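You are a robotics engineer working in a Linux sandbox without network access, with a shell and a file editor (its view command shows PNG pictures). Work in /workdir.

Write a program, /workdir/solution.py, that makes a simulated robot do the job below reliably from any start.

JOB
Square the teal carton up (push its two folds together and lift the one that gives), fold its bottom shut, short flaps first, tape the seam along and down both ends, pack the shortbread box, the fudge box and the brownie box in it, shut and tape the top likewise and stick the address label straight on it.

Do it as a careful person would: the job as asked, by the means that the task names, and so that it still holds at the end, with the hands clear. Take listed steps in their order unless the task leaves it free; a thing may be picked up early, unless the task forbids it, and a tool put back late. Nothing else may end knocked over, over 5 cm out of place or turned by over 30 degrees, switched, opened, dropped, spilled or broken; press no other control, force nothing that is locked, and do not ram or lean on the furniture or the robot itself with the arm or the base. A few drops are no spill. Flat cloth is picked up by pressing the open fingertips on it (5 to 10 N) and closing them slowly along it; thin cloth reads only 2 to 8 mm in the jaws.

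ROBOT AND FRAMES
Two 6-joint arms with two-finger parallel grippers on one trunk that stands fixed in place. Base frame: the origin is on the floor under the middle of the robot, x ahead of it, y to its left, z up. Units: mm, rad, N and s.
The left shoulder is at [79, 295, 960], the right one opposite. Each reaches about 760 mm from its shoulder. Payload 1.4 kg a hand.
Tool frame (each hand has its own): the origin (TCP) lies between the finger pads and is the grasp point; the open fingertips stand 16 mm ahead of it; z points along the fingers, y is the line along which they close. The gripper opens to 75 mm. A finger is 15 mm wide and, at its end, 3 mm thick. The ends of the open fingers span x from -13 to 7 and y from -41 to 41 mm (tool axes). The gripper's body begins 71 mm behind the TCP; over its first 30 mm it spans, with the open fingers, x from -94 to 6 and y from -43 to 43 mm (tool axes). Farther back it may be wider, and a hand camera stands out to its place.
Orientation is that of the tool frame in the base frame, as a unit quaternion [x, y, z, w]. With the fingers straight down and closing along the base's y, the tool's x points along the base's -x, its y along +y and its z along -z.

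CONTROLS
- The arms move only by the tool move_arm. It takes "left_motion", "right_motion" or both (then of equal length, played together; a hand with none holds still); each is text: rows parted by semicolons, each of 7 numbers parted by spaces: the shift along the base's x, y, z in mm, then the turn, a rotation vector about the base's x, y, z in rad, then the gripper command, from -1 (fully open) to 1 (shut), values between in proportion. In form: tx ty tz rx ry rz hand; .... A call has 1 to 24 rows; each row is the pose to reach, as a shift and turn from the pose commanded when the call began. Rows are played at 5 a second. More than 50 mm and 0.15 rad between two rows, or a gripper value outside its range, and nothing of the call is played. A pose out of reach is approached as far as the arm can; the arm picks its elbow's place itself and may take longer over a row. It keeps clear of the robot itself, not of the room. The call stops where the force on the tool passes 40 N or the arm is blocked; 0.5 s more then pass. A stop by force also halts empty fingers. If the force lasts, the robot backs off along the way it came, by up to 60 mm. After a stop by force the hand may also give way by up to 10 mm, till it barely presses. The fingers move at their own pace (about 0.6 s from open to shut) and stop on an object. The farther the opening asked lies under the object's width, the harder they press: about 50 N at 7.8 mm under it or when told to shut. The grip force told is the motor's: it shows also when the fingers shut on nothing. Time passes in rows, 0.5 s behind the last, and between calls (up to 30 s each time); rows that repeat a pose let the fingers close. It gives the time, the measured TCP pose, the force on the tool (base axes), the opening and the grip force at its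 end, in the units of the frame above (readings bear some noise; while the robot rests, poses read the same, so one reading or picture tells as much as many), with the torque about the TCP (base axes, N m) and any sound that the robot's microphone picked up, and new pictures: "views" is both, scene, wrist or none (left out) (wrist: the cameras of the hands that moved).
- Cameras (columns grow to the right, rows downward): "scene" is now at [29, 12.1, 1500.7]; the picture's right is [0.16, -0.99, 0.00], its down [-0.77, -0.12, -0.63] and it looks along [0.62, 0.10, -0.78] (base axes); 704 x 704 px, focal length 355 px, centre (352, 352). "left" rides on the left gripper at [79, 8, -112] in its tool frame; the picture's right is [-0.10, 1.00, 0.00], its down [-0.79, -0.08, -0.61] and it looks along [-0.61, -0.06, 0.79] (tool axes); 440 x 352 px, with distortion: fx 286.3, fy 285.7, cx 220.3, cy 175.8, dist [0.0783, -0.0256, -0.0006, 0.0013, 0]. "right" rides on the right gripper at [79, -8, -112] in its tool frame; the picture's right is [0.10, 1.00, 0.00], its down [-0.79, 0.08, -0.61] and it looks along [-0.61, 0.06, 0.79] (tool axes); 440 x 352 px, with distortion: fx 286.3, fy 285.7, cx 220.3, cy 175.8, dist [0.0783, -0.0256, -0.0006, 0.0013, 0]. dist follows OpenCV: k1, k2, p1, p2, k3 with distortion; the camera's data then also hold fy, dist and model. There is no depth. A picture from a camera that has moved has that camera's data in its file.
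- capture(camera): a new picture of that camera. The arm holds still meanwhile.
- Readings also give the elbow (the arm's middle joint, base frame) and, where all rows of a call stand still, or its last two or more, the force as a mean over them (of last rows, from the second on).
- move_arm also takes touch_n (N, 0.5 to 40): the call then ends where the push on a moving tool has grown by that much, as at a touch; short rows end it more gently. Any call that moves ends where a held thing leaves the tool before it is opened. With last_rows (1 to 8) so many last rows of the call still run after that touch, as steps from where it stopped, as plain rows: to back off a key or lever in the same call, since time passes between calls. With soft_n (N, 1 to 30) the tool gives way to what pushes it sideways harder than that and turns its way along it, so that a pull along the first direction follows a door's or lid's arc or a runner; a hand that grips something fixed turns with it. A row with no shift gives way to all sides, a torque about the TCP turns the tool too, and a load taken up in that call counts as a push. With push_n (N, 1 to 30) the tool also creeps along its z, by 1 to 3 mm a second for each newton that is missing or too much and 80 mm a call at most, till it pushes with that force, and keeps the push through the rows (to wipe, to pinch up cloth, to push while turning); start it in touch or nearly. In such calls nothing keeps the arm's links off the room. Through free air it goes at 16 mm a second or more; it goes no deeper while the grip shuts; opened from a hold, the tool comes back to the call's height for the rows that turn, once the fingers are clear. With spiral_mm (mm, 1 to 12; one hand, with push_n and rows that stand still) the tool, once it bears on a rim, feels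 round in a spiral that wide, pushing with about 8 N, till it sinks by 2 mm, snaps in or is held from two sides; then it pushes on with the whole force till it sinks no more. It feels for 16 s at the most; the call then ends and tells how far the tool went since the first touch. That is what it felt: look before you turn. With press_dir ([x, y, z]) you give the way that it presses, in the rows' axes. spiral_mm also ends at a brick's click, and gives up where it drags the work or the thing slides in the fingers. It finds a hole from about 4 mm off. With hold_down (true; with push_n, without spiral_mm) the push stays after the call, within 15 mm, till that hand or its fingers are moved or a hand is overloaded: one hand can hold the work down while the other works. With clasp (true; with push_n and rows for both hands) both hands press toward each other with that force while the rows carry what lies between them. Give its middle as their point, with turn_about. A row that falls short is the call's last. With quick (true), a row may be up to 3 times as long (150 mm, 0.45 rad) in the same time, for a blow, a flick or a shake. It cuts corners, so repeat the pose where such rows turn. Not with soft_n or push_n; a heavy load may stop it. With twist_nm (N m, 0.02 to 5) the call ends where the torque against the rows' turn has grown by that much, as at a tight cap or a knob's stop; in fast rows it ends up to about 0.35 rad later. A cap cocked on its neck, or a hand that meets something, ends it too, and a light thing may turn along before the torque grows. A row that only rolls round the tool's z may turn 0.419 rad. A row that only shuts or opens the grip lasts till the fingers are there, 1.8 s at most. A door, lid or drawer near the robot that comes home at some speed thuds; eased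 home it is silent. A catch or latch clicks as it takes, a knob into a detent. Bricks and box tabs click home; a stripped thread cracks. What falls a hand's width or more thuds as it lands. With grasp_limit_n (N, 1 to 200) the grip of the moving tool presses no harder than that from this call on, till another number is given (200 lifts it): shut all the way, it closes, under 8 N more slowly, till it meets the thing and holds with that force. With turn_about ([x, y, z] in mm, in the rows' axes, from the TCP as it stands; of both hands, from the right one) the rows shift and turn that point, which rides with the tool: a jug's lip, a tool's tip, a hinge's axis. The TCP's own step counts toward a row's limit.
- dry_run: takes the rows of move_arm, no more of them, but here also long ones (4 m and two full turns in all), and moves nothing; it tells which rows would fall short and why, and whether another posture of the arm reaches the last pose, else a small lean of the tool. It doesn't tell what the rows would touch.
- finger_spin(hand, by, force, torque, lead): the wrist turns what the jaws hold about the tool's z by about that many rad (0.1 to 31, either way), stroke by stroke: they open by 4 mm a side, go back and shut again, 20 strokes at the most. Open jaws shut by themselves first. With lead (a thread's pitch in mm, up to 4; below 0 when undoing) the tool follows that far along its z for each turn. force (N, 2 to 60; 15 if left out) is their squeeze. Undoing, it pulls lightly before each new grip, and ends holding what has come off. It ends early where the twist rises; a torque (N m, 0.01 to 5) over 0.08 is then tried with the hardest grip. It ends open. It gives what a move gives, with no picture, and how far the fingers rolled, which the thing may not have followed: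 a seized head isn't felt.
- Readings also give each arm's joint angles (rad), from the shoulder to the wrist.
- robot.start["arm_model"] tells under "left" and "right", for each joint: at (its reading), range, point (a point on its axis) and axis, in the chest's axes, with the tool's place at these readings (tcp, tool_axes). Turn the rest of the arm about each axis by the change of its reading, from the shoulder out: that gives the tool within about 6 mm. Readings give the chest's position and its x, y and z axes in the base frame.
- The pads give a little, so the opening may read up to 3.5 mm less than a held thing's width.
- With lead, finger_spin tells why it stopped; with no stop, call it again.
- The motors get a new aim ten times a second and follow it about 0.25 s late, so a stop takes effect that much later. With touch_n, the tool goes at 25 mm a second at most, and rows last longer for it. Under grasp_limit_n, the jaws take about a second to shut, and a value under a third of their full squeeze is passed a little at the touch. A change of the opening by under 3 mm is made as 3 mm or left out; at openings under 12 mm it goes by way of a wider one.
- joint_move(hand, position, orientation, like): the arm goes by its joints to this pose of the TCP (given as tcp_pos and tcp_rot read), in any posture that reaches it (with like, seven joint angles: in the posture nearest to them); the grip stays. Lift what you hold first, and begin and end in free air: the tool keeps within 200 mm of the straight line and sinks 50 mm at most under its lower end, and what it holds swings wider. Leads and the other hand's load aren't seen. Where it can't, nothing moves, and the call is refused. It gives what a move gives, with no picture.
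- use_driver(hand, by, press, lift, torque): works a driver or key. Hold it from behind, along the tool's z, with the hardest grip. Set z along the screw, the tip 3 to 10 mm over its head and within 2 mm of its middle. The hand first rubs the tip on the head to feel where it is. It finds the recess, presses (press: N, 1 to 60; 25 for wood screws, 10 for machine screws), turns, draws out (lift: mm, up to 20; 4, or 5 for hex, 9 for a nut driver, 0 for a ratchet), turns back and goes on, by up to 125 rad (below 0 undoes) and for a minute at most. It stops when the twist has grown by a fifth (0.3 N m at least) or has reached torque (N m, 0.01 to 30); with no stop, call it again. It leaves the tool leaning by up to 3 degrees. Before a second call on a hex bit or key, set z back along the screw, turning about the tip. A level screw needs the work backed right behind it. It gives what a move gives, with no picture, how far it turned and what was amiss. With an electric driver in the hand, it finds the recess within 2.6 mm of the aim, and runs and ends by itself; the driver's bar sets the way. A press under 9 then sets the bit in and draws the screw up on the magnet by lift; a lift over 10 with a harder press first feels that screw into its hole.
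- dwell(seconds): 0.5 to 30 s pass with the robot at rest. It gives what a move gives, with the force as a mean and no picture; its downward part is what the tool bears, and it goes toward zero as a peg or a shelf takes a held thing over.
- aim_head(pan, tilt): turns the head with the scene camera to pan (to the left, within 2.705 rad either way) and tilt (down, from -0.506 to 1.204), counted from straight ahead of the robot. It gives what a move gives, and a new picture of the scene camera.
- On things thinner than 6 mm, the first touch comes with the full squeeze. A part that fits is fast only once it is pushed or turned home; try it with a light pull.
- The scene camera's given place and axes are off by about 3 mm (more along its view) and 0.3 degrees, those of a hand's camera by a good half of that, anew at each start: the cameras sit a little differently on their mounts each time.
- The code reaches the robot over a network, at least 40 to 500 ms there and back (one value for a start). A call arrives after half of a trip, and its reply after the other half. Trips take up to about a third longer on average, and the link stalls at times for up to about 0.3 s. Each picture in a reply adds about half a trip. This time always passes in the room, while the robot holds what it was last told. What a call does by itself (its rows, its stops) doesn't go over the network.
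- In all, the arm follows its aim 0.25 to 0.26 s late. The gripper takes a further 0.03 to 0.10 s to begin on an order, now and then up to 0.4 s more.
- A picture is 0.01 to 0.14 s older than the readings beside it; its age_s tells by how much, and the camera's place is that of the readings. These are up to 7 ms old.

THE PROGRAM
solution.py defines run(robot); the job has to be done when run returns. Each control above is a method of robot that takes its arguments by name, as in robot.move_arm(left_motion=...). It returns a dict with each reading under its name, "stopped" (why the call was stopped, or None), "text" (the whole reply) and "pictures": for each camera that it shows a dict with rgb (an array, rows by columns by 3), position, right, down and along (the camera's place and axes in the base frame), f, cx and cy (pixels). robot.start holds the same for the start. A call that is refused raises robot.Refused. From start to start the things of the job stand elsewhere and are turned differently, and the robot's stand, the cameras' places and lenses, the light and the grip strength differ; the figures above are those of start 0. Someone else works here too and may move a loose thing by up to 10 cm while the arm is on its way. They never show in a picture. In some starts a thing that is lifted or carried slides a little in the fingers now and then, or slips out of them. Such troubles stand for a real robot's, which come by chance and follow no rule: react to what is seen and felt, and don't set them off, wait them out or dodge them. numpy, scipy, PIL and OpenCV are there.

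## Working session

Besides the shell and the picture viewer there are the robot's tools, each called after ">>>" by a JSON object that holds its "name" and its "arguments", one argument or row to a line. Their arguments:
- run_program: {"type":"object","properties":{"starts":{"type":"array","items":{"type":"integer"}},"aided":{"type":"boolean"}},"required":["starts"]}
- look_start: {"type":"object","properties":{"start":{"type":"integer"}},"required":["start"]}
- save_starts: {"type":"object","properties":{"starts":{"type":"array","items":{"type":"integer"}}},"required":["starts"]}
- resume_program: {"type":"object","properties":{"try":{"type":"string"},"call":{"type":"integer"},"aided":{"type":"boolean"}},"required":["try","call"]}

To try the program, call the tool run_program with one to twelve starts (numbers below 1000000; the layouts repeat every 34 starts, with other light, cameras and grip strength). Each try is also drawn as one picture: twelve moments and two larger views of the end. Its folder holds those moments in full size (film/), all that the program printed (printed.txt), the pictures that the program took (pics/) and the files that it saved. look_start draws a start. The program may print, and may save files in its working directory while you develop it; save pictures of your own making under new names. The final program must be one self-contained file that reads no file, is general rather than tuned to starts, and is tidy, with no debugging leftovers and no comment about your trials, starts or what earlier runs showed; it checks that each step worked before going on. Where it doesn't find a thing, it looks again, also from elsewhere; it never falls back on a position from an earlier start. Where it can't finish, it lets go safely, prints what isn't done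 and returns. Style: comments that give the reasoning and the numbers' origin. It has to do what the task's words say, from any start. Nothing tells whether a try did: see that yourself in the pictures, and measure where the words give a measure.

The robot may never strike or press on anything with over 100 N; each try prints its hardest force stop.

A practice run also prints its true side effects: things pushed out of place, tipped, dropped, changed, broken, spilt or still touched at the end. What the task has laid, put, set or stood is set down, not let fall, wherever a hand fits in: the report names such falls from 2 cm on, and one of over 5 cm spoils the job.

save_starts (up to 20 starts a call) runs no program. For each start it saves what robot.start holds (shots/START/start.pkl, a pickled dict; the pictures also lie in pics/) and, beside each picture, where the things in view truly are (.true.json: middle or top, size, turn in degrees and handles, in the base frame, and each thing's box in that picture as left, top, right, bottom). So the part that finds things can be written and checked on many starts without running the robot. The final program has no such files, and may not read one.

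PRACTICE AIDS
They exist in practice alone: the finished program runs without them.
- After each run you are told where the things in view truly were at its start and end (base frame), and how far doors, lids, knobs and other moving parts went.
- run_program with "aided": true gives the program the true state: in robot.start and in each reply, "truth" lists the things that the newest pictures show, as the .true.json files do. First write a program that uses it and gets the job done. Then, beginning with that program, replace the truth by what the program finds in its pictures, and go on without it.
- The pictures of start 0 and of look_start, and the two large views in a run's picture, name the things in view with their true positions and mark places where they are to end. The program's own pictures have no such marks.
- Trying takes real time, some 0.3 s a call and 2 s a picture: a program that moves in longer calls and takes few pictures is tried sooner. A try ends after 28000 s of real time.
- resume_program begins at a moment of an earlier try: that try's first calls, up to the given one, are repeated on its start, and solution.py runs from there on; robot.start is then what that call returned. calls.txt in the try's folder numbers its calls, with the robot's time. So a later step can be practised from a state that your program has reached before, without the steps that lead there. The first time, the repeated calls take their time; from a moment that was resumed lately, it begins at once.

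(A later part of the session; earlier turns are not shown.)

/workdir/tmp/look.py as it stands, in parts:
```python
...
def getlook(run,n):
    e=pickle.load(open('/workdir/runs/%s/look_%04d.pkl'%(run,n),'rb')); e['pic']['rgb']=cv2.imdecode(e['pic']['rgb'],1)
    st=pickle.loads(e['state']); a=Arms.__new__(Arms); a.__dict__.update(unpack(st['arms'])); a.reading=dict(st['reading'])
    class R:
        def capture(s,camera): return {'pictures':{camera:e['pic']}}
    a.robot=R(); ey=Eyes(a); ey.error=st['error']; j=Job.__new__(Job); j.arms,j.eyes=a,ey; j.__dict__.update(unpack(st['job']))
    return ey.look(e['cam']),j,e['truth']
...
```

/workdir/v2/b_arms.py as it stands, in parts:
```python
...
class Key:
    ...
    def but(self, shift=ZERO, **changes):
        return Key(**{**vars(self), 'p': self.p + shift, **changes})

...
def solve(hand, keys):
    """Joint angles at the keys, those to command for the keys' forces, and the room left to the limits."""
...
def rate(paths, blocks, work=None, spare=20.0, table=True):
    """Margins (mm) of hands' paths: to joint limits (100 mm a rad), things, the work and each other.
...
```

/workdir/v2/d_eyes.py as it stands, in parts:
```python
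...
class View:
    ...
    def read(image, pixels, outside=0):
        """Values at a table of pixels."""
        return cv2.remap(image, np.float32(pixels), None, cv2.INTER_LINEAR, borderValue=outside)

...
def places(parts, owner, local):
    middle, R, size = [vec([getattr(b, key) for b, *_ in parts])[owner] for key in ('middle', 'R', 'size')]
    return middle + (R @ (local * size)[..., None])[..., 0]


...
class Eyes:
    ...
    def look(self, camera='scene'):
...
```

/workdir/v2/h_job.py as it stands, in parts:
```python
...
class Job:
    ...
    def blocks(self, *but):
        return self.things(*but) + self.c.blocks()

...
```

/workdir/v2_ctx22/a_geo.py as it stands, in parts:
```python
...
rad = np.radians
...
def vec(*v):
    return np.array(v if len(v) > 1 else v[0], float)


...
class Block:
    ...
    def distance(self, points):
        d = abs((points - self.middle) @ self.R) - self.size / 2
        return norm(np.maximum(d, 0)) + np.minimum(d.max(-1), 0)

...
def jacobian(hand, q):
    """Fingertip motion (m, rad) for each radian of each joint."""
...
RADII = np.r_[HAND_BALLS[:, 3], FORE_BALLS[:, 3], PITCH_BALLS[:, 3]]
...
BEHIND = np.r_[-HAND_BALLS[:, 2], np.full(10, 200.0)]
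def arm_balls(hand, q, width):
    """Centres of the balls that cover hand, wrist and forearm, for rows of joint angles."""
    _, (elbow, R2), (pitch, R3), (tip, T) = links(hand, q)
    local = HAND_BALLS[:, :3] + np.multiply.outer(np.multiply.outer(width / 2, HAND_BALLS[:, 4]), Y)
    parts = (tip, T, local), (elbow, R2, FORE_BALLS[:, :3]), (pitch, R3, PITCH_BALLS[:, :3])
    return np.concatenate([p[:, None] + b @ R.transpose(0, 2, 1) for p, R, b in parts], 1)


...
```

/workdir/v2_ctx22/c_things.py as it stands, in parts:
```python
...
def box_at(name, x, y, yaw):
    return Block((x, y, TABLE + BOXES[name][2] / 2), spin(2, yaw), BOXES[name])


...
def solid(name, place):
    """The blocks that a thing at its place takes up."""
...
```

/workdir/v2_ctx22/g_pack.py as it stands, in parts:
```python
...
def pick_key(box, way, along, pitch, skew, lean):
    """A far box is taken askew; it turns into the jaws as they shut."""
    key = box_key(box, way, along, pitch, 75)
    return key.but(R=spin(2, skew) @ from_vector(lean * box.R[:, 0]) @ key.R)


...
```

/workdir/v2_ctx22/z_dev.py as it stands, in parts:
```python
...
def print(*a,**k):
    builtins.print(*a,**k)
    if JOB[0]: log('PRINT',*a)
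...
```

View /workdir/tmp/s.png

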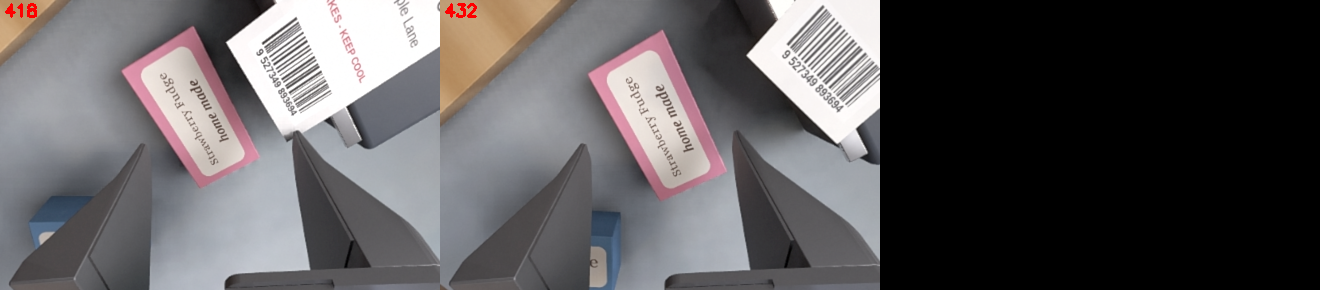

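```bash
cd /workdir; sed -n 470,880p v2/h_job.py; cat v2/i_run.py
```

```text
            if self.c.shear < rad(20):
                self.make_room()
        self.attempt(lambda: self.c.turns or self.swing(), look=look, tries=7)

    def stand(self, key, dip, skew, side):
        arms, (x, y, yaw) = self.arms, self.station
        for yaw in yaw - rad([0, 12, 24]):  # the wrist may not roll the whole way
            to = self.c.but(turns=1, yaw=yaw + np.pi).moved_to(vec(x, y))
            keys = stand_keys(self.c, key, to, dip, skew, side)
            if solve('right', keys)[2].min() > 0.15:
                break
        arms.move(25, right=keys[:-1])
        arms.move(8, right=keys[-1])
        key = keys[-1].but(force=ZERO, width=50)
        arms.move(15, right=[key.but(width=0), key.but(width=30), key, key.but(-90 * key.R[:, 2])])
        # Half a turn later the carton looks the same, but the flap that was held is now that of the near wall.
        c = folded(to.but(yaw=yaw), ['front'], -0.55 * dip)
        self.see_carton(*[c.but(shear=rad(shear)).moved_to(to.middle) for shear in (88, 78)])

    # ---- folding

    def grip_flap(self, hand, keys):
        self.reach(**{hand: keys[0]})
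        self.carton_unmoved()
        self.arms.move(15, dict(grasp_limit_n=45), **{hand: keys[1:2] + keys[2:3] * 5})
        self.hold(hand, CARD, 'flap')

    def centre(self, slack=1):
        """The standing carton is drawn to the station by a flap."""
        to = self.c.but(yaw=self.station[2]).moved_to(self.station)
        for _ in range(3):
            if norm(self.c.middle - to.middle) < 18 * slack and abs(self.c.yaw - to.yaw) < rad(4) * slack:
                return
            hand, keys, *_ = plan_drag(self.c, to, self.things())
            self.grip_flap(hand, keys)
            self.arms.move(12, **{hand: keys[3:9]})
            self.arms.move(15, **{hand: [keys[9]] * 2 + keys[10:]})
            self.c = to.but(flaps=self.c.flaps)
            self.see_carton()

    def bend(self, wall):
        """A flap keeps 0.58 of the angle at which it was held for some seconds."""
        arms, c = self.arms, self.c
        hand, side, _, v = plan_bend(c, wall, self.things())
        keys = bend_keys(c, wall, v, side)
        self.grip_flap(hand, keys)
        for key, angle in zip(keys[3:8], np.linspace(c.flaps[upper_end(c), wall], v[2], 6)[1:]):
            with suppress(Short):  # the wrist may be kept a little way off the robot's plate
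                arms.move(12, **{hand: key})
            caught = norm(arms.pose(hand)[0] - key.p) > 18
            if caught:
                angle -= rad(12)
                break
        arms.wait(4 if wall in HANDS else 9)
        self.c = folded(c, [wall], max(0.58 * angle, c.flaps[upper_end(c), wall]))
        self.hold(hand, CARD, 'flap')
        rest, loose, away = bend_keys(c, wall, (*v[:2], self.c.flaps[upper_end(c), wall] / 0.58), side)[8:]
        arms.move(15, **{hand: [rest, loose, loose, away]})
        if caught:
            raise Trouble('a flap could not be bent')
        self.see_carton()

    def bend_to(self, wall, enough):
        def look():
            """Seen edge on, a flap's angle hardly shows; a hand's camera looks from the side."""
            self.see_tumbled(*[folded(self.c, [wall], rad(angle)) for angle in (-30, -5, 20, 45)], most=4)
        self.attempt(lambda: self.c.flaps[upper_end(self.c), wall] < enough and self.bend(wall), look=look)

    def fold_short(self):
        """Both short flaps are pushed far into the carton, so that they come to rest level."""
        arms, c = self.arms, self.c
        v = plan_short(c, self.things())[0]
        self.reach(**{hand: short_key(c, hand, 0, 0, v) for hand in HANDS})
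        self.carton_unmoved()
        push, aim, lever = np.full(2, SHORT_NM * 1000 / LEVER), np.full(2, rad(42)), np.full(2, LEVER)
        arms.move(10, **{hand: [short_key(c, hand, rad(24), 0, v), short_key(c, hand, aim[0], 0.8 * push[0], v)] for hand in HANDS})
        passed = [np.zeros(2)] * 4
        for turn in range(20):
            angle, reach = np.transpose([short_state(c, hand, arms.pose(hand)[0]) for hand in HANDS])
            passed.append(angle.copy())
            if ((angle > OVERBENT - rad(5)) | (angle < passed[-5] + rad(2))).all():  # the boxes may stop a flap a little sooner
                break
            if angle.mean() < rad(60):  # so far the pushes are mostly level, and any difference would slide the carton
                angle[:] = angle.mean()
            push = np.clip(push + 4 * (aim - angle) * (turn > 0), 2, np.where(angle > rad(125), 6, 9))
            aim, lever = np.minimum(angle + rad(13), OVERBENT), np.clip(lever + (LEVER - reach) / 2, 42, 75)
            arms.move(10, **{hand: short_key(c, hand, aim[i], push[i], v, lever[i]) for i, hand in enumerate(HANDS)})
        arms.wait(8)
        keys = {hand: [short_key(c, hand, rad(a), 0, v) for a in (125, 100, 70)] for hand in HANDS}
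        arms.move(20, **{hand: k + [k[-1].but(70 * Z)] for hand, k in keys.items()})
        met = angle < OVERBENT + rad(13)  # a hand that has missed its flap overshoots
        for hand, bent in zip(np.array(HANDS)[met], angle[met]):
            self.c = folded(self.c, [hand], max(0.58 * bent, c.flaps[upper_end(c), hand]))
        if angle.min() < rad(110) or not met.all():
            raise Trouble('a short flap did not go down')
        self.c = folded(c, HANDS, np.pi / 2).but(shear=np.pi / 2).moved_to(c.middle)
        self.see_carton()

    def fold(self):
        self.attempt(self.centre)
        for wall in HANDS:
            self.bend_to(wall, rad(60))
        self.attempt(lambda: (self.centre(2), self.fold_short()))
        self.attempt(self.centre)
        self.bend_long()

    def bend_long(self):
        """The long flaps have to lean in so far that the open jaws can straddle both."""
        for wall in long_walls(self.c)[::-1]:
            self.bend_to(wall, rad(36))

    # ---- taping

    def grip_gun(self, key):
        self.arms.move(15, right=[key.but(up * Z, width=48, weight=0) for up in (50, 0)])
        self.arms.jaws('right', 0, grasp_limit_n=200)
        self.hold('right', HANDLE.size[1], 'tape gun')
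        if self.gun_home is None:
            self.gun_home = self.places['tape gun']

    def pivot_gun(self, to):
        self.reach(right=plan_pivot(self.places['tape gun'], to, self.blocks('tape gun'))[0][0].but(70 * Z, width=48))
        before = self.places['tape gun']
        self.look_again('right', 'tape gun')
        # The handle's ends hardly show from here, so only what is seen across it counts.
        along = heading(before[2])
        self.places['tape gun'] -= ((self.places['tape gun'] - before) @ along) * along
        keys = plan_pivot(self.places['tape gun'], to, self.blocks('tape gun'))[0]
        self.grip_gun(keys[0])
        self.arms.move(20, right=keys)
        self.arms.jaws('right', 48)
        self.arms.move(right=keys[-1].but(80 * Z, width=48))
        self.places['tape gun'] = to

    def move_gun(self, to):
        for name in BOXES:
            if name in self.places and self.meets(name, self.gun_room(to)):
                self.clear_away(name, self.keep_clear + self.gun_room(to))
        self.attempt(self.pivot_gun, to, look=lambda: self.locate('tape gun'))

    def gun_to_work(self):
        if self.gun_work is not None and norm((self.places['tape gun'] - self.gun_work) / (25, 25, 0.2)) > 1:
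            self.move_gun(self.gun_work)

    def take_gun(self):
        self.gun_to_work()
        self.reach(right=gun_key(*gun_at(*self.places['tape gun'])).but(80 * Z, width=48, weight=0))
        self.look_again('right', 'tape gun')
        key = gun_key(*gun_at(*self.places['tape gun']))
        self.grip_gun(key)
        self.carried['right'] = ['tape gun', key]
        self.arms.move(18, right=[key.but(weight=2.5)] + [key.but(up * Z) for up in (10, 20, 100)])
        travel(self.arms, self.blocks('tape gun'), {'right': gun_held()}, right=tape_key(self.c, vec(-WALL - 50, 0, -LEG), rad(80)))
        self.hold('right', HANDLE.size[1], 'tape gun')

    def shut_long(self):
        """The left hand's two fingertips straddle both long flaps, press them down and keep them there."""
        arms, things = self.arms, self.things('tape gun')
        travel(arms, self.blocks('tape gun'), left=plan_seam(self.c, things)[0].but(40 * Z, force=ZERO))
        arms.settle('left')
        seen, share = fit_carton(self.eyes.look('left'), self.c, 15, 0.05)
        if share > 0.75:
            self.c = seen
        if np.ptp(long_edges(self.c)) > 66:
            raise Trouble('the long flaps stand too far apart')
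        keys = plan_seam(self.c, things)
        arms.move(10, left=keys[0].but(28 * Z, force=ZERO))
        arms.settle('left')
        arms.move(10, left=keys[0].but(force=ZERO))
        arms.move(8, left=keys)
        view, sunk = self.eyes.look(), keys[-1].p[2] - arms.pose('left')[0][2]
        seen, share = fit_carton(view, folded(self.c, WALLS, np.pi / 2), 25, 0.1)
        if share < 0.45 or abs(sunk - 5) > 12 or stands_up(view, seen) > 0.6:
            raise Trouble('the long flaps are not shut')
        self.c = seen

    def run_tape(self):
        """Up the right end, along the seam and down the left end; the roller's touches tell where the faces are.

        Tells whether the tape was heard to unroll on all three, and the roller kept to its way.
        """
        arms, c, things = self.arms, self.c, self.things('tape gun')
        roller, first, press = Roller(arms, c), rad(85), -5 * Z
        for push in (3.5, 4.5, 5.5):
            for gap in (15, 6):
                roller.go(-WALL - gap, -LEG - 5, first, free='xz')
            roller.go(-WALL, -LEG - 5, first, push * X, 'z')
            start = roller.place()[0]
            roller.go(start, -27, first, push * X, 'z')
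            if roller.has_heard('rip'):
                break
            roller.go(-WALL - 15, -27, first)
        else:
            raise Trouble('the tape does not stick')
        # The roller may stand 14 mm higher than it is read. It is lifted round the corner, since pressed it would jump over it.
        roller.go(start, -15, first, push * X)
        roller.go(start - 1, -15, first)
        for x, z, force in ((0, 18, ZERO), (16, 18, ZERO), (16, ROLLER, press / 2), (16, ROLLER, press)):
            roller.go(start + x, z, first + x / 460, force, 'x')
        for x, pitch in ((-75, 95), (-45, 105)):
            roller.go(x, ROLLER, rad(pitch), press, 'x')
        # The tape holds the flaps now; the left hand makes way, and steadies the carton against the tape's pull.
        off = arms.goal['left'].but(force=ZERO)
        roller.insist(8, left=[off, off.but(30 * Z)])
        steady = plan_steady(c, things)[0]
        off = steady.but(force=ZERO)
        travel(arms, things + c.blocks(), left=off.but(25 * Z))
        roller.insist(6, left=[off, steady])
        end, roller.skew = start + 2 * WALL, gun_skew(c)
        for x, pitch in ((0, rad(118)), (40, rad(132)), (75, LAST_PITCH)):
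            roller.go(x, ROLLER, pitch, press, 'x')
        top = roller.place()[2] - ROLLER
        roller.go(end - 24, ROLLER, LAST_PITCH, press)
        good = roller.has_heard('rip') and abs(top) < 10 and abs(roller.place()[1]) < 12
        for x, z, free in ((-22, 15, 'x'), (4, 15, 'xz'), (4, -10, 'xz')):
            roller.go(end + x, top + z, LAST_PITCH, free=free)
        for z in (-10, -18, -26):
            roller.go(end, top + z, LAST_PITCH, -2.5 * X, 'z')
            wall = roller.place()[0]
            roller.go(wall, top + z, LAST_PITCH, -4 * X, 'z')
            if roller.place()[2] < top - 2:
                break
            roller.go(end + 4, top + z, LAST_PITCH)  # it has climbed onto the lid
        end = wall
        for z in (-30, 2 - LEG):
            roller.go(end, top + z, LAST_PITCH, -4 * X)
        good = good and roller.has_heard('rip') and not roller.has_heard('snap') and roller.place()[2] < top + 15 - LEG
        # Tipping the gun back brings its blade onto the tape.
        for pitch in rad([138, 130, 122, 114, 106]):
            roller.go(end, top + 2 - LEG, pitch, -4 * X)
            if roller.has_heard('snap'):
                break
        # The gun goes back over the carton, as far as the arm reaches, before the left hand lets go.
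        back = next((x for x in range(-200, 0, 40) if solve('right', [tape_key(c, vec(x, 0, 70), rad(80))])[2][0] > 0.1), 0)
        with suppress(Trouble):
            roller.go(end + 10, -LEG, pitch + rad(8))
            roller.go(WALL + 40, -LEG, pitch + rad(8))
            roller.go(WALL + 40, 60, rad(110), step=15)
            roller.go(back, 70, rad(80), step=25)
            roller.insist(35, left=[off, off.but(30 * Z)])
            self.park('left')
        self.let_go()
        return good

    def tape(self):
        """A strip that doesn't both feel and look right gets a second one over it."""
        def look():
            self.see_carton(self.c, *[folded(self.c, long_walls(self.c), rad(angle)) for angle in (48, 90)])
            self.locate('tape gun')

        def strip():
            self.bend_long()
            self.take_gun()
            self.shut_long()
            return self.run_tape(), taped(self.see_carton(), self.c)
        if not all(self.attempt(strip, look=look)) and not any(self.attempt(strip, look=look)):
            raise Trouble('the tape does not lie well')

    def put_gun_back(self):
        self.gun_work = None
        self.move_gun(self.gun_home)

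    # ---- turning over and packing

    def see_tumbled(self, *states, most=3):
        """Lying and standing, the carton has nearly the same outline; a second view from elsewhere tells them apart."""
        self.park(blocks=[b for c in states for b in c.blocks()])
        view = self.eyes.look()
        for span, turn in ((90, 0.5), (190, 0.9)):
            fits = sorted([fit_carton(view, c, span, turn) for c in states], key=lambda fitted: -fitted[1])[:most]
            if fits[0][1] > 0.6:
                break
        side = self.look_at(*fits[0][0].middle[:2], 110, 380, [view.eye], [b for c, _ in fits for b in c.blocks()])
        self.c = max(fits, key=lambda fitted: fitted[1] + fit_carton(side, fitted[0], 12, 0.05)[1])[0]
        self.see_carton()

    def lay_down(self, to):
        arms, keys = self.arms, plan_lay_down(self.c, to, self.things())[0]
        self.reach(**{hand: k[0] for hand, k in keys.items()})
        self.carton_unmoved()
        arms.move(8, **{hand: k[1:3] for hand, k in keys.items()})
        self.c = to
        arms.move(5, **{hand: k[3:7] for hand, k in keys.items()})
        arms.wait(1.5)
        if norm(arms.pose('left')[0] - arms.pose('right')[0]) < LONG - 15:
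            raise Trouble('the carton slipped from between the hands')
        arms.move(4, **{hand: k[7] for hand, k in keys.items()})
        arms.move(8, **{hand: k[8:] for hand, k in keys.items()})

    def quarter_turn(self):
        c, (x, y, yaw) = self.c, self.station
        # It is laid with its open end toward the robot, where a hand gets at the upper flap, and well beside the label's feeder.
        feeder = solid('label', self.places['label'])[0].corners()[:, 1].min()
        lying = c.but(turns=2, yaw=-np.pi / 2).moved_to(vec(x + 10, min(y + 15, feeder - LONG / 2 - 40)))
        upright = c.but(turns=3, yaw=yaw).moved_to(self.station)
        if c.turns == 2:
            hand, keys, margin, _ = plan_upright(c, upright, self.things())
            if margin.min() > 5 or norm(c.middle - lying.middle) < 25 and abs(c.yaw - lying.yaw) < 0.2:
                return self.stand_upright(upright, hand, keys)
        return c.turns == 3 or self.lay_down(lying)

    def stand_upright(self, to, hand, keys):
        self.grip_flap(hand, keys)
        self.arms.move(15, **{hand: keys[3:10]})
        self.c = to
        self.hold(hand, CARD, 'flap')
        self.arms.move(6, **{hand: keys[10]})
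        self.arms.move(15, **{hand: keys[11:12] * 2 + keys[12:]})

    def turn_over(self):
        def look():
            self.see_tumbled(*[self.c.but(turns=turns).moved_to(self.c.middle) for turns in range(max(1, self.c.turns - 1), 4)])
        for _ in range(6):
            self.attempt(self.quarter_turn, look=look)
            look()
            if self.c.turns == 3:
                return
        raise Trouble('the carton did not turn over')

    def pack_box(self, name):
        arms, c = self.arms, self.c
        ends = [-self.packed['fudge box']] if name == 'brownie box' else [1, -1]
        for _ in range(4):
            box = box_at(name, *self.places[name])
            (take, end), v, margin = plan_pack(c, box, name, ends, self.things(name))
            if margin.min() > 5:
                break
            self.relay(name, disc(c.middle, 150, 400))
        self.grab('right', name, lambda box: pack_grip(box, name, take, *v))
        keys = [k.but(weight=1.0) for k in pack_keys(c, name, end, *v)]
        travel(arms, self.blocks(name), {'right': box_held(box, pack_grip(box, name, take, *v))}, right=keys[0])
        arms.settle('right')
        self.hold('right', box.size[1], name)
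        arms.move(10, right=keys[1:])
        self.hold('right', box.size[1], name)
        if arms.pose('right')[0][2] > keys[-1].p[2] + 12:
            arms.move(10, right=keys[-2::-1])
            raise Trouble('the %s did not go down in the carton' % name)
        keys = [k.but(weight=0, width=box.size[1] + 7) for k in keys[::-1]]
        self.carried.clear()
        del self.places[name]
        self.packed[name] = end
        arms.move(12, right=keys[:1] * 4 + keys[1:])

    def pack(self):
        def look():
            """A box that has slid out of the jaws may lie in the carton already."""
            self.see_carton()
            if name not in self.packed:
                self.locate(name)
                if self.c.body().distance(vec(*self.places[name][:2], self.c.middle[2])) < 0:
                    self.packed[name] = np.sign((self.places.pop(name) - self.c.middle)[:2] @ self.c.R[:2, 0])
        for name in BOXES:
            self.attempt(self.centre, 1 + bool(self.packed))
            self.attempt(lambda: name in self.packed or self.pack_box(name), look=look)
            self.attempt(self.see_carton)

    # ---- labelling

    def take_label(self):
        self.locate('label')
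        label = label_at(*self.places['label'])
        side, dip, _ = plan_label(label, self.c, self.things('label') + solid('label', self.places['label'])[:1])
        key = pinch_key(label, side, dip)
        self.reach(left=key.but(-40 * key.R[:, 2]))
        self.arms.move(8, left=key)
        self.arms.jaws('left', 0, grasp_limit_n=200)
        self.arms.move(6, left=peel_keys(label, key))
        return side

    def lay_label(self):
        side = self.take_label()
        keys = lay_keys(self.c, side, LAYING)
        self.reach(held={'left': vec([[0, 0, z, 25] for z in (25, 60)])}, left=keys[0])
        self.arms.move(5, left=keys[1:])
        keys = [k.but(width=10) for k in lay_keys(self.c, side, ((78, 8), (100, 10), (120, 50)))]
        self.arms.move(5, left=keys[:1] * 3 + keys[1:])
        return self.see_label()

    def see_label(self):
        """Where the label lies on the lid."""
        view, aim = self.see_carton(), label_place(self.c)

        def label(x, y, yaw):
            return Block((x, y, aim.middle[2]), spin(2, yaw), aim.size)
        for _ in range(2):
            place, share = fit(view, lambda *v: [(label(*v), 'white', '')], vec(*aim.middle[:2], self.c.yaw), 40, 0.5)
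            if share > 0.65:  # the shiny tape alone fits up to a half
                return label(*place)
            view = self.look_at(*aim.middle[:2], aim.middle[2] - TABLE, 260, [view.eye])
        raise Trouble('the label is not on the carton')

    def stick_label(self):
        keys = plan_press(self.attempt(self.lay_label), self.things())[0]
        self.reach(left=keys[0].but(30 * Z, force=ZERO))
        for key in keys:
            off = key.but(force=ZERO)
            self.arms.move(8, left=[off.but(15 * Z), off, key, key, off, off.but(15 * Z)])
        askew = abs(np.degrees(azimuth(self.see_label().R[:, 0]) - self.c.yaw))
        self.park()
        if askew > 8:
            raise Trouble('the label sticks askew by %d degrees' % askew)

    def steps(self):
        return [('look the table over', lambda: self.attempt(self.survey, look=self.find_flat, tries=3)), ('make room', self.make_room), ('square the carton up', self.square),
                ('fold the bottom', self.fold), ('tape the bottom', self.tape), ('turn the carton over', self.turn_over),
                ('pack the boxes', self.pack), ('fold the top', self.fold), ('tape the top', self.tape),
                ('put the tape gun back', self.put_gun_back), ('stick the label on', self.stick_label)]


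def run(robot):
    job = Job(robot)
    steps = job.steps()
    try:
        while steps:
            steps[0][1]()
            del steps[0]
        print('done')
    except Exception as trouble:  # whatever went wrong, the hands have to let go
        print('stopped: %s\nnot done: %s' % (trouble, ', '.join(name for name, _ in steps)))
        for safe_end in (job.let_go, job.park):
            with suppress(Exception):
                safe_end()
```

```bash
cd /workdir; cat tmp/look.py; cat > tmp/t1.py <<'E'
exec(open('/workdir/tmp/look.py').read())
np.set_printoptions(precision=2,suppress=True,linewidth=150)
for n,v in ((418,[-7.65,0.17,-0.38,-0.08]),(432,[-4.94,0.3,-0.38,0.01])):
    view,job,truth=getlook('126_start259',n)
    print(job.places)
    box=box_at('fudge box',*(job.places['fudge box'] if n==432 else (431,183,rad(84))))
    k=pick_key(box,1,*v)
    q,aim,room=solve('left',[k,k.but(50*Z)])
    print(k.p,q,room)
    J=jacobian('left',q[0]); print(np.linalg.svd(J*np.r_[1,1,1,.1,.1,.1][None,:])[1]); print(np.linalg.inv(J)[:3].round(1))
    print(rate({'left':[k,k.but(50*Z)]},job.blocks('fudge box'),spare=60))
    b=arm_balls('left',q[:1],vec([75.]))[0]
    for bl in solid('label',job.places['label']):
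        d=bl.distance(b)-RADII; print(bl.middle,bl.size,d.min(),BEHIND[d.argmin()])
    for t in truth: 
        if 'label' in t.get('name','') or 'fudge' in t.get('name',''): print(t)
E
OMP_NUM_THREADS=1 python3 tmp/t1.py; sed -n 1,199p v2/a_geo.py
```

```text
exec(open('/workdir/tmp/vlib.py').read())
import glob
def getlook(run,n):
    e=pickle.load(open('/workdir/runs/%s/look_%04d.pkl'%(run,n),'rb')); e['pic']['rgb']=cv2.imdecode(e['pic']['rgb'],1)
    st=pickle.loads(e['state']); a=Arms.__new__(Arms); a.__dict__.update(unpack(st['arms'])); a.reading=dict(st['reading'])
    class R:
        def capture(s,camera): return {'pictures':{camera:e['pic']}}
    a.robot=R(); ey=Eyes(a); ey.error=st['error']; j=Job.__new__(Job); j.arms,j.eyes=a,ey; j.__dict__.update(unpack(st['job']))
    return ey.look(e['cam']),j,e['truth']
CLS={'Key':Key,'Block':Block,'Carton':Carton}
def unpack(o):
    if isinstance(o,dict): return {k:unpack(v) for k,v in o.items()}
    if isinstance(o,list): return [unpack(v) for v in o]
    if isinstance(o,tuple) and len(o)==3 and isinstance(o[0],str) and o[0]=='@': x=object.__new__(CLS[o[1]]); x.__dict__.update(o[2]); return x
    return o
def looks(run): return [int(f[-8:-4]) for f in sorted(glob.glob('/workdir/runs/%s/look_*.pkl'%run))]
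{'tray': array([408.59, 365.54,   0.  ]), 'label': array([522.47, 181.15,  -0.01]), 'fudge box': array([437.14, 179.43,   1.46]), 'brownie box': array([310.89, 149.05,   2.48]), 'tape gun': array([ 347.79, -510.23,    0.61])}
[430.2  175.39 753.  ] [[-0.52  0.66  1.9   0.51  0.17  1.54]
 [-0.52  0.54  1.85  0.68  0.17  1.54]] [0.52 0.52]
[0.66 0.44 0.23 0.12 0.07 0.04]
[[ 1.3  2.4 -4.5  1.8 -0.1  1.3]
 [ 2.3 -1.5  2.7 -1.7 -0.2  2.4]
 [-0.  -2.6 -0.6  3.2  0.  -0. ]]
[ 52.07   6.57  71.4  125.  ]
[560.47 180.78 777.5 ] [118. 120.  75.] 26.317575446944712 58.0
[522.47 181.15 815.  ] [90.  56.   0.3] 6.574196269451538 58.0
"""Make up, pack, tape and label the teal carton with two arms.

Units are mm, rad, N and s in the robot's base frame. A hand's pose is the
point midway between its fingertips together with its tool axes.
"""
import re
from contextlib import suppress

import cv2
import numpy as np
from scipy.spatial.distance import cdist
from scipy.spatial.transform import Rotation

X, Y, Z = np.eye(3)
ZERO = np.zeros(3)
rad = np.radians
HANDS = ('left', 'right')
SIDE = {'left': 1, 'right': -1}
TABLE = 740.0  # height of the table top


class Trouble(Exception):
    """A step did not come out as it should."""


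# ---------------------------------------------------------------- geometry

def vec(*v):
    return np.array(v if len(v) > 1 else v[0], float)


def norm(v):
    return np.linalg.norm(v, axis=-1)


def unit(v):
    return np.asarray(v, float) / norm(v)[..., None]


def cross(u, v):
    return vec(u[1] * v[2] - u[2] * v[1], u[2] * v[0] - u[0] * v[2], u[0] * v[1] - u[1] * v[0])


def wrap(angle, period=2 * np.pi):
    return (angle + period / 2) % period - period / 2


def spin(axis, angle):
    """Rotation matrices about the x (0), y (1) or z (2) axis; angle may be an array."""
    R = np.zeros(np.shape(angle) + (3, 3))
    i, j = (axis + 1) % 3, (axis + 2) % 3
    R[..., axis, axis] = 1
    R[..., i, i] = R[..., j, j] = np.cos(angle)
    R[..., j, i] = np.sin(angle)
    R[..., i, j] = -np.sin(angle)
    return R


def from_vector(v):
    return Rotation.from_rotvec(v).as_matrix()


def to_vector(R):
    return Rotation.from_matrix(R).as_rotvec()


def axes(z, x=None, y=None):
    """Axes with the given z, and x or y as near as may be to the given one."""
    z = unit(z)
    y = unit(cross(z, x) if y is None else y - (y @ z) * z)
    return np.column_stack([cross(y, z), y, z])


def heading(azimuth, dip=0.0):
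    return vec(np.cos(azimuth) * np.cos(dip), np.sin(azimuth) * np.cos(dip), -np.sin(dip))


def azimuth(v):
    return np.arctan2(v[1], v[0])


class Block:
    """A box in space: middle, axes (columns) and full size."""

    def __init__(self, middle, R, size):
        self.middle, self.R, self.size = vec(middle), R, vec(size)

    def distance(self, points):
        d = abs((points - self.middle) @ self.R) - self.size / 2
        return norm(np.maximum(d, 0)) + np.minimum(d.max(-1), 0)

    def at(self, *local):
        return self.middle + self.R @ vec(local)

    def corners(self):
        signs = vec([[i, j, k] for i in (-1, 1) for j in (-1, 1) for k in (-1, 1)])
        return self.middle + (signs * self.size / 2) @ self.R.T

    def gap(self, other):
        """How far two upright blocks keep apart, seen from above."""
        return min(a.distance(b.corners() * (1, 1, 0) + a.middle[2] * Z).min() for a, b in ((self, other), (other, self)))

    def placed(self, origin, R):
        return Block(origin + R @ self.middle, R @ self.R, self.size)


# -------------------------------------------------------------- kinematics
# Link lengths and ranges are those of robot.start["arm_model"]. The six angles
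# used here are shoulder yaw, shoulder pitch, elbow, wrist pitch, wrist yaw, roll.

RANGE = vec([[-2.58, 3.01], [-1.535, 2.059], [0.035, 3.054], [-1.535, 1.535], [-1.535, 1.535], [-2.059, 2.059]])
UPPER, FORE = 264.0, np.hypot(245, 60)
TOOL = vec([[0, 0, 1], [0, 1, 0], [-1, 0, 0]])  # tool axes in the last link's
TIP = vec(44, 0, 182.3)  # fingertips from the wrist, in tool axes
AHEAD = 16.0  # fingertips ahead of the TCP


def shoulder(hand):
    return vec(60, 300 * SIDE[hand], 960)


def links(hand, q):
    """Origin and axes of the upper arm, forearm, pitch link and tool for joint angles q."""
    q = np.asarray(q)
    R = spin(2, q[..., 0])
    top = shoulder(hand) + 20 * R[..., 0]
    R1 = R @ spin(1, q[..., 1])
    elbow = top + UPPER * R1[..., 2]
    R2 = R1 @ spin(1, q[..., 2] - np.pi / 2)
    pitch = elbow + R2 @ vec(245, 0, 60)
    R3 = R2 @ spin(1, q[..., 3])
    wrist = pitch + 74 * R3[..., 0]
    T = R3 @ spin(2, q[..., 4]) @ spin(0, q[..., 5]) @ TOOL
    return (top, R1), (elbow, R2), (pitch, R3), (wrist + T @ TIP, T)


def forward(hand, q):
    return links(hand, q)[3]


def inverse(hand, p, R):
    """Joint angles for poses, and how far (rad) each pose keeps from the nearest limit."""
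    w = p - R @ TIP - shoulder(hand)
    yaw = np.arctan2(w[..., 1], w[..., 0])
    M = spin(2, -yaw) @ R
    wrist_yaw = np.arcsin(np.clip(M[..., 1, 2], -1, 1))
    pitch = np.arctan2(-M[..., 2, 2], M[..., 0, 2])
    out = np.hypot(w[..., 0], w[..., 1]) - 20 - 74 * np.cos(pitch)
    up = w[..., 2] + 74 * np.sin(pitch)
    d = np.maximum(np.hypot(out, up), 1)
    lift = np.arctan2(out, up) - np.arccos(np.clip((UPPER ** 2 + d * d - FORE ** 2) / (2 * UPPER * d), -1, 1))
    slope = np.arctan2(UPPER * np.cos(lift) - up, out - UPPER * np.sin(lift)) + np.arctan2(60, 245)
    M = spin(2, -wrist_yaw) @ spin(1, -pitch) @ M
    roll = np.arctan2(M[..., 2, 1], M[..., 1, 1])
    q = np.stack([yaw, lift, wrap(slope - lift) + np.pi / 2, wrap(pitch - slope), wrist_yaw, roll], -1)
    room = np.minimum(q - RANGE[:, 0], RANGE[:, 1] - q).min(-1)
    return q, np.minimum(room, (UPPER + FORE - 2 - d) / 60)


def jacobian(hand, q):
    """Fingertip motion (m, rad) for each radian of each joint."""
    (top, R1), (elbow, _), (pitch, R3), (tip, T) = links(hand, q)
    wrist = tip - T @ TIP
    axis = np.stack([Z + 0 * tip] + [R1[..., 1]] * 3 + [R3[..., 2], T[..., 2]], -2)
    through = np.stack([shoulder(hand) + 0 * tip, top, elbow, pitch, wrist, wrist], -2)
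    return np.concatenate([np.cross(axis, (tip[..., None, :] - through) / 1000), axis], -1)


def hand_shape():
    """Balls that cover the shut hand (tool axes, from the fingertips): x, y, z, radius, jaw."""
    balls = []
    # The finger is a wedge: upright on the camera's side, sloping on the other, thickening upward.
    for back, x0 in ((0, -8), (10, -15), (22, -25), (38, -40), (58, -62), (70, -92)):
        for x in np.linspace(x0, 6, 2 + int((6 - x0) / 25)):
            balls += [(x, s * (3 + back * 0.29), -back, 0, s) for s in (-1, 1)]
    balls += [(x, y, -86, 12, 0) for x in np.linspace(-87, -3, 6) for y in (-34, -12, 12, 34) if x in (-87, -3) or abs(y) > 30]
    balls += [(-44, 0, z, 32, 0) for z in (-120, -150, -182)]
    balls += [(x, 0, -132, 8, 0) for x in (0, 20, 40, 60)] + [(85, y, -134, 17, 0) for y in (-8, 8)]  # camera
    return vec(balls)


HAND_BALLS = hand_shape()
FORE_BALLS = vec([[245, 0, 60, 50], [185, 0, 60, 42], [125, 0, 55, 42], [65, 0, 40, 56], [0, 0, 10, 85]])
PITCH_BALLS = vec([[81, 0, 72, 33], [51, 0, 70, 32], [74, 0, 45, 32], [66, 0, 2, 33], [24, 0, 30, 33]])
RADII = np.r_[HAND_BALLS[:, 3], FORE_BALLS[:, 3], PITCH_BALLS[:, 3]]
# How far each ball lies from the fingertips: the first centimetres are meant to touch the work.
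BEHIND = np.r_[-HAND_BALLS[:, 2], np.full(10, 200.0)]


def arm_balls(hand, q, width):
    """Centres of the balls that cover hand, wrist and forearm, for rows of joint angles."""
    _, (elbow, R2), (pitch, R3), (tip, T) = links(hand, q)
    local = HAND_BALLS[:, :3] + np.multiply.outer(np.multiply.outer(width / 2, HAND_BALLS[:, 4]), Y)
    parts = (tip, T, local), (elbow, R2, FORE_BALLS[:, :3]), (pitch, R3, PITCH_BALLS[:, :3])
    return np.concatenate([p[:, None] + b @ R.transpose(0, 2, 1) for p, R, b in parts], 1)


def arm_gap(left, right):
    return min((cdist(a, b) - RADII - RADII[:, None]).min() for a, b in zip(left, right))Traceback (most recent call last):
  File "/workdir/tmp/t1.py", line 16, in <module>
    if 'label' in t.get('name','') or 'fudge' in t.get('name',''): print(t)
                  ^^^^^
AttributeError: 'str' object has no attribute 'get'
```

```bash
cd /workdir; sed -n '/===== 6/,$p' runs/126_start250/log.txt | cut -c1-200 | grep -v 'carton [0-9]\|  fit' | head -80; sed -n '1,/===== 2/p' runs/126_start250/log.txt | cut -c1-200 | grep  'brownie\|relay\|rake' 
```

```text
413 ===== 6 pack the boxes 1165.5
413 CENTRE
416   hold flap 2.4
420 PACK_BOX shortbread box
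420    plan_pack ((1, -1), '12,10,50,125,21,85,61,125,33')
423 again right shortbread box 417,36,-20 true 429,38,759,-19,0
425   hold shortbread box 49.0
426   hold shortbread box 49.0
428   hold shortbread box 49.0
429   hold shortbread box 49.0
432 CENTRE
432 PACK_BOX fudge box
432    plan_pack ((1, -1), '1,3,42,125,15,89,50,125,36')
432 RELAY fudge box
432    plan_relay (70, 'left', -1, [0.17, -0.87, 0.38, 0.03], '420,53,756')
434 again left fudge box 424,104,-6 true 438,113,756,-4,0
436   hold fudge box 47.5
437   hold fudge box 47.5
439   hold fudge box 47.3
441 again left fudge box 421,54,-42 true 431,60,756,-41,0
441    plan_pack ((1, -1), '29,24,44,125,25,85,52,125,38')
445 again right fudge box 422,56,-42 true 431,60,756,-41,0
447   hold fudge box 46.8
448   hold fudge box 46.8
450   hold fudge box 46.8
451   hold fudge box 46.8
455 CENTRE
455 PACK_BOX brownie box
455    plan_pack ((-1, 1), '-25,-13,44,125,9,77,52,125,36')
455 RELAY brownie box
455    plan_relay None
455 DRAW_NEARER brownie box
455    plan_rake ('left', array([0.17, 1.19]), '62,6,70,114,36,25')
457 again left brownie box 513,115,181 true 525,124,758,-178,0
464 locate brownie box 519,146,180 true 528,151,758,-178,0
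464    plan_pack ((-1, 1), '-26,-32,43,125,9,77,52,125,37')
464 RELAY brownie box
464    plan_relay None
464 DRAW_NEARER brownie box
464    plan_rake ('right', array([-0.5,  0.5]), '92,-8,13,104,15,15')
466 again right brownie box 524,154,182 true 528,151,758,-178,0
466 PRINT trying again: a pose is out of the right arm's reach
466 LET_GO
474 locate brownie box 514,143,180 true 528,151,758,-178,0
474 PACK_BOX brownie box
474    plan_pack ((-1, 1), '-25,-30,44,125,8,78,53,125,37')
474 RELAY brownie box
474    plan_relay None
474 DRAW_NEARER brownie box
474    plan_rake ('right', array([-0.53,  0.53]), '94,-5,17,104,16,14')
478 again right brownie box 522,152,181 true 528,151,758,-178,0
478 PRINT trying again: a pose is out of the right arm's reach
478 LET_GO
486 locate brownie box 514,144,180 true 528,151,758,-178,0
486 PACK_BOX brownie box
486    plan_pack ((-1, 1), '-25,-31,43,125,7,78,52,125,35')
486 RELAY brownie box
486    plan_relay None
486 DRAW_NEARER brownie box
486    plan_rake ('right', array([-0.53,  0.52]), '94,-6,16,104,16,14')
490 again right brownie box 523,151,181 true 528,151,758,-178,0
490 PRINT trying again: a pose is out of the right arm's reach
490 LET_GO
498 locate brownie box 514,144,180 true 528,151,758,-178,0
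498 PACK_BOX brownie box
498    plan_pack ((-1, 1), '-25,-31,44,125,8,78,53,125,37')
498 RELAY brownie box
498    plan_relay None
498 DRAW_NEARER brownie box
498    plan_rake ('right', array([-0.53,  0.52]), '94,-6,16,104,16,14')
502 again right brownie box 522,153,181 true 528,151,758,-178,0
502 PRINT TROUBLE Unreachable("a pose is out of the right arm's reach") [('pack', 2732), ('pack_box', 2705), ('relay', 2225), ('draw_nearer', 2200), ('move', 334), ('rows', 314)]
502 PRINT 1:87 2:186 3:244 4:323 5:380 6:413
55 locate brownie box 689,-234,-93 true 703,-229,758,-94,0
140    plan_relay (60, 'left', -1, [-7.51, -0.08, 0.0, 0.0], '420,33,759')
153 RELAY brownie box
153    plan_relay None
153 DRAW_NEARER brownie box
153    plan_rake ('right', array([0.  , 0.73]), '41,46,48,105,22,30')
155 again right brownie box 690,-238,-95 true 703,-229,758,-94,0
164 locate brownie box 644,-237,-95 true 658,-228,758,-94,0
164 RELAY brownie box
164    plan_relay (-128, 'right', 1, [-18.0, -0.8, -0.38, 0.03], '520,113,758')
166 again right brownie box 644,-239,-96 true 658,-228,758,-94,0
168   hold brownie box 51.8
169   hold brownie box 51.8
172   hold brownie box 51.4
174 again right brownie box 514,117,182 true 524,123,758,-177,0
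```

```bash
cd /workdir; sed -n '/===== 10/,$p' runs/126_start267/log.txt | cut -c1-200 | head -50; for s in 211 252 259 267 292 278; do echo == $s; grep -h 'strip\|taped\|PRINT' runs/126_start$s/log.txt | cut -c1-170; done
```

```text
643 ===== 10 stick the label on 1585.3
643 TAKE_LABEL
647   fit left 30 506,173,-5 0.03 0.87
650   fit left 30 542,150,-10 0.26 0.94
654   fit right 30 433,-146,-43 0.00 0.87
658   fit left 30 510,171,-12 0.06 1.00
662   fit right 30 494,-205,-45 0.00 0.89
666   fit left 30 521,68,-10 0.27 1.00
672   fit right 30 463,-330,-27 0.00 1.00
675   fit left 30 279,-173,-21 0.00 1.00
678   fit right 30 420,-321,-28 0.02 1.00
680   fit right 30 563,-203,-45 0.00 1.00
686   fit left 30 279,-15,1 0.00 1.00
688   fit left 30 498,71,-10 0.15 0.91
692   fit left 30 525,183,-11 0.31 1.00
694   fit left 30 524,155,-10 0.53 0.87
706   fit left 30 418,2,-35 0.24 0.90
713   fit right 30 364,-275,-57 0.00 0.87
715   fit right 30 558,-222,-62 0.00 1.00
724   fit left 30 480,429,39 0.03 1.00
729   fit right 30 514,-229,-43 0.00 0.94
741   fit right 30 292,-305,-37 0.00 0.85
743 locate label 524,155,-10 true 496,172,815,-8
743    plan_label (1, '44,12,79,125,66,30,121,22,125,23')
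755   carton 30 0.83 468,-181 y-43 t3 s90 f90,90,90,90 true 477,-171 y-43 t3 s90 f90,90,90,90
755   fit scene 40 476,-181,-45 0.50 1.00
758   fit right 40 443,-228,-43 0.00 0.85
761 PRINT trying again: the label is not on the carton
761 LET_GO
765   carton 30 0.83 468,-181 y-43 t3 s90 f90,90,90,90 true 477,-171 y-43 t3 s90 f90,90,90,90
765 TAKE_LABEL
768   fit left 30 498,181,-11 0.29 0.83
771   fit left 30 508,157,-10 0.59 1.00
773   fit left 30 525,184,-10 0.42 1.00
775   fit left 30 579,174,0 0.05 1.00
779   fit right 30 438,-147,-43 0.00 0.91
782   fit left 30 495,160,-11 0.99 1.00
782 locate label 495,160,-11 true 497,172,815,-8
782    plan_label (1, '33,12,79,125,66,30,121,22,125,23')
793   carton 30 0.77 467,-180 y-44 t3 s90 f90,90,90,90 true 476,-171 y-44 t3 s90 f90,90,90,90
793   fit scene 40 441,-207,-42 0.59 1.00
796   fit right 40 440,-208,-43 1.00 0.90
796 label 440,-208,-43 carton 467,-180 y-44 t3 s90 f90,90,90,90 true 450,-199,845,-42
806   carton 30 0.82 467,-181 y-44 t3 s90 f90,90,90,90 true 477,-171 y-44 t3 s90 f90,90,90,90
806   fit scene 40 442,-207,-42 0.59 1.00
809   fit right 40 441,-208,-42 1.00 0.90
809 label 441,-208,-42 carton 467,-181 y-44 t3 s90 f90,90,90,90 true 451,-200,845,-41
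811 PRINT 1:108 2:136 3:190 4:262 5:375 6:409 7:456 8:524 9:636 10:643 11:811
== 211
327 strip good True
329 taped True 0,100 0,100 0,100
532 strip good False
534 taped True 0,100 0,100 0,100
587 strip good False
589 taped True 0,100 0,100 0,100
619 PRINT 1:79 2:156 3:207 4:273 5:329 6:361 7:409 8:479 9:589 10:596 11:619
== 252
239 PRINT trying again: a flap could not be bent
328 strip good False
330 taped True 0,100 0,100 0,100
385 strip good True
387 taped True 0,100 0,100 0,100
586 strip good False
588 taped True 0,100 0,100 0,100
641 strip good False
643 taped True 0,100 0,100 0,100
673 PRINT 1:82 2:121 3:173 4:274 5:387 6:419 7:466 8:533 9:643 10:650 11:673
== 259
295 strip good False
297 taped False 100,100 0,100 0,100
352 strip good True
354 taped True 0,100 0,100 0,100
359 PRINT trying again: stopped in row 24 (left hand): the arm was blocked; the commanded pose is now the measured one
420 PRINT trying again: stopped in row 5 (left hand): the force on the tool passed its limit at 89 N (the readings are from after the stop); the commanded pose is now the
597 strip good True
599 taped True 0,100 0,100 0,100
629 PRINT 1:74 2:106 3:158 4:240 5:354 6:404 7:467 8:543 9:599 10:606 11:629
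== 267
317 strip good False
319 taped True 0,100 0,100 0,100
373 strip good False
375 taped True 0,100 0,100 0,100
578 strip good False
580 taped True 0,100 0,100 0,100
634 strip good False
636 taped True 0,100 0,100 0,100
761 PRINT trying again: the label is not on the carton
811 PRINT 1:108 2:136 3:190 4:262 5:375 6:409 7:456 8:524 9:636 10:643 11:811
== 292
282 strip good False
284 taped True 0,100 0,100 0,100
339 strip good False
341 taped True 0,100 0,100 0,100
554 strip good True
556 taped True 0,100 0,100 0,100
586 PRINT 1:76 2:104 3:156 4:227 5:341 6:375 7:431 8:499 9:556 10:563 11:586
== 278
135 PRINT trying again: stopped in row 1 (right hand): the held thing left the tool; the commanded pose is now the measured one
342 strip good True
344 taped True 0,100 0,100 0,100
521 PRINT trying again: left hand out of reach, approached as far as the arm can: row 9 (row 9: the arm would meet the other arm; short by 6.0 mm and 0.0 rad)
596 strip good False
598 taped True 0,100 0,100 0,100
624 PRINT trying again: left hand out of reach, approached as far as the arm can: row 9 (row 9: the arm would meet the other arm; short by 7.0 mm and 0.0 rad)
693 strip good False
695 taped True 0,100 0,100 0,100
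725 PRINT 1:78 2:166 3:216 4:288 5:344 6:377 7:425 8:495 9:695 10:702 11:725
```

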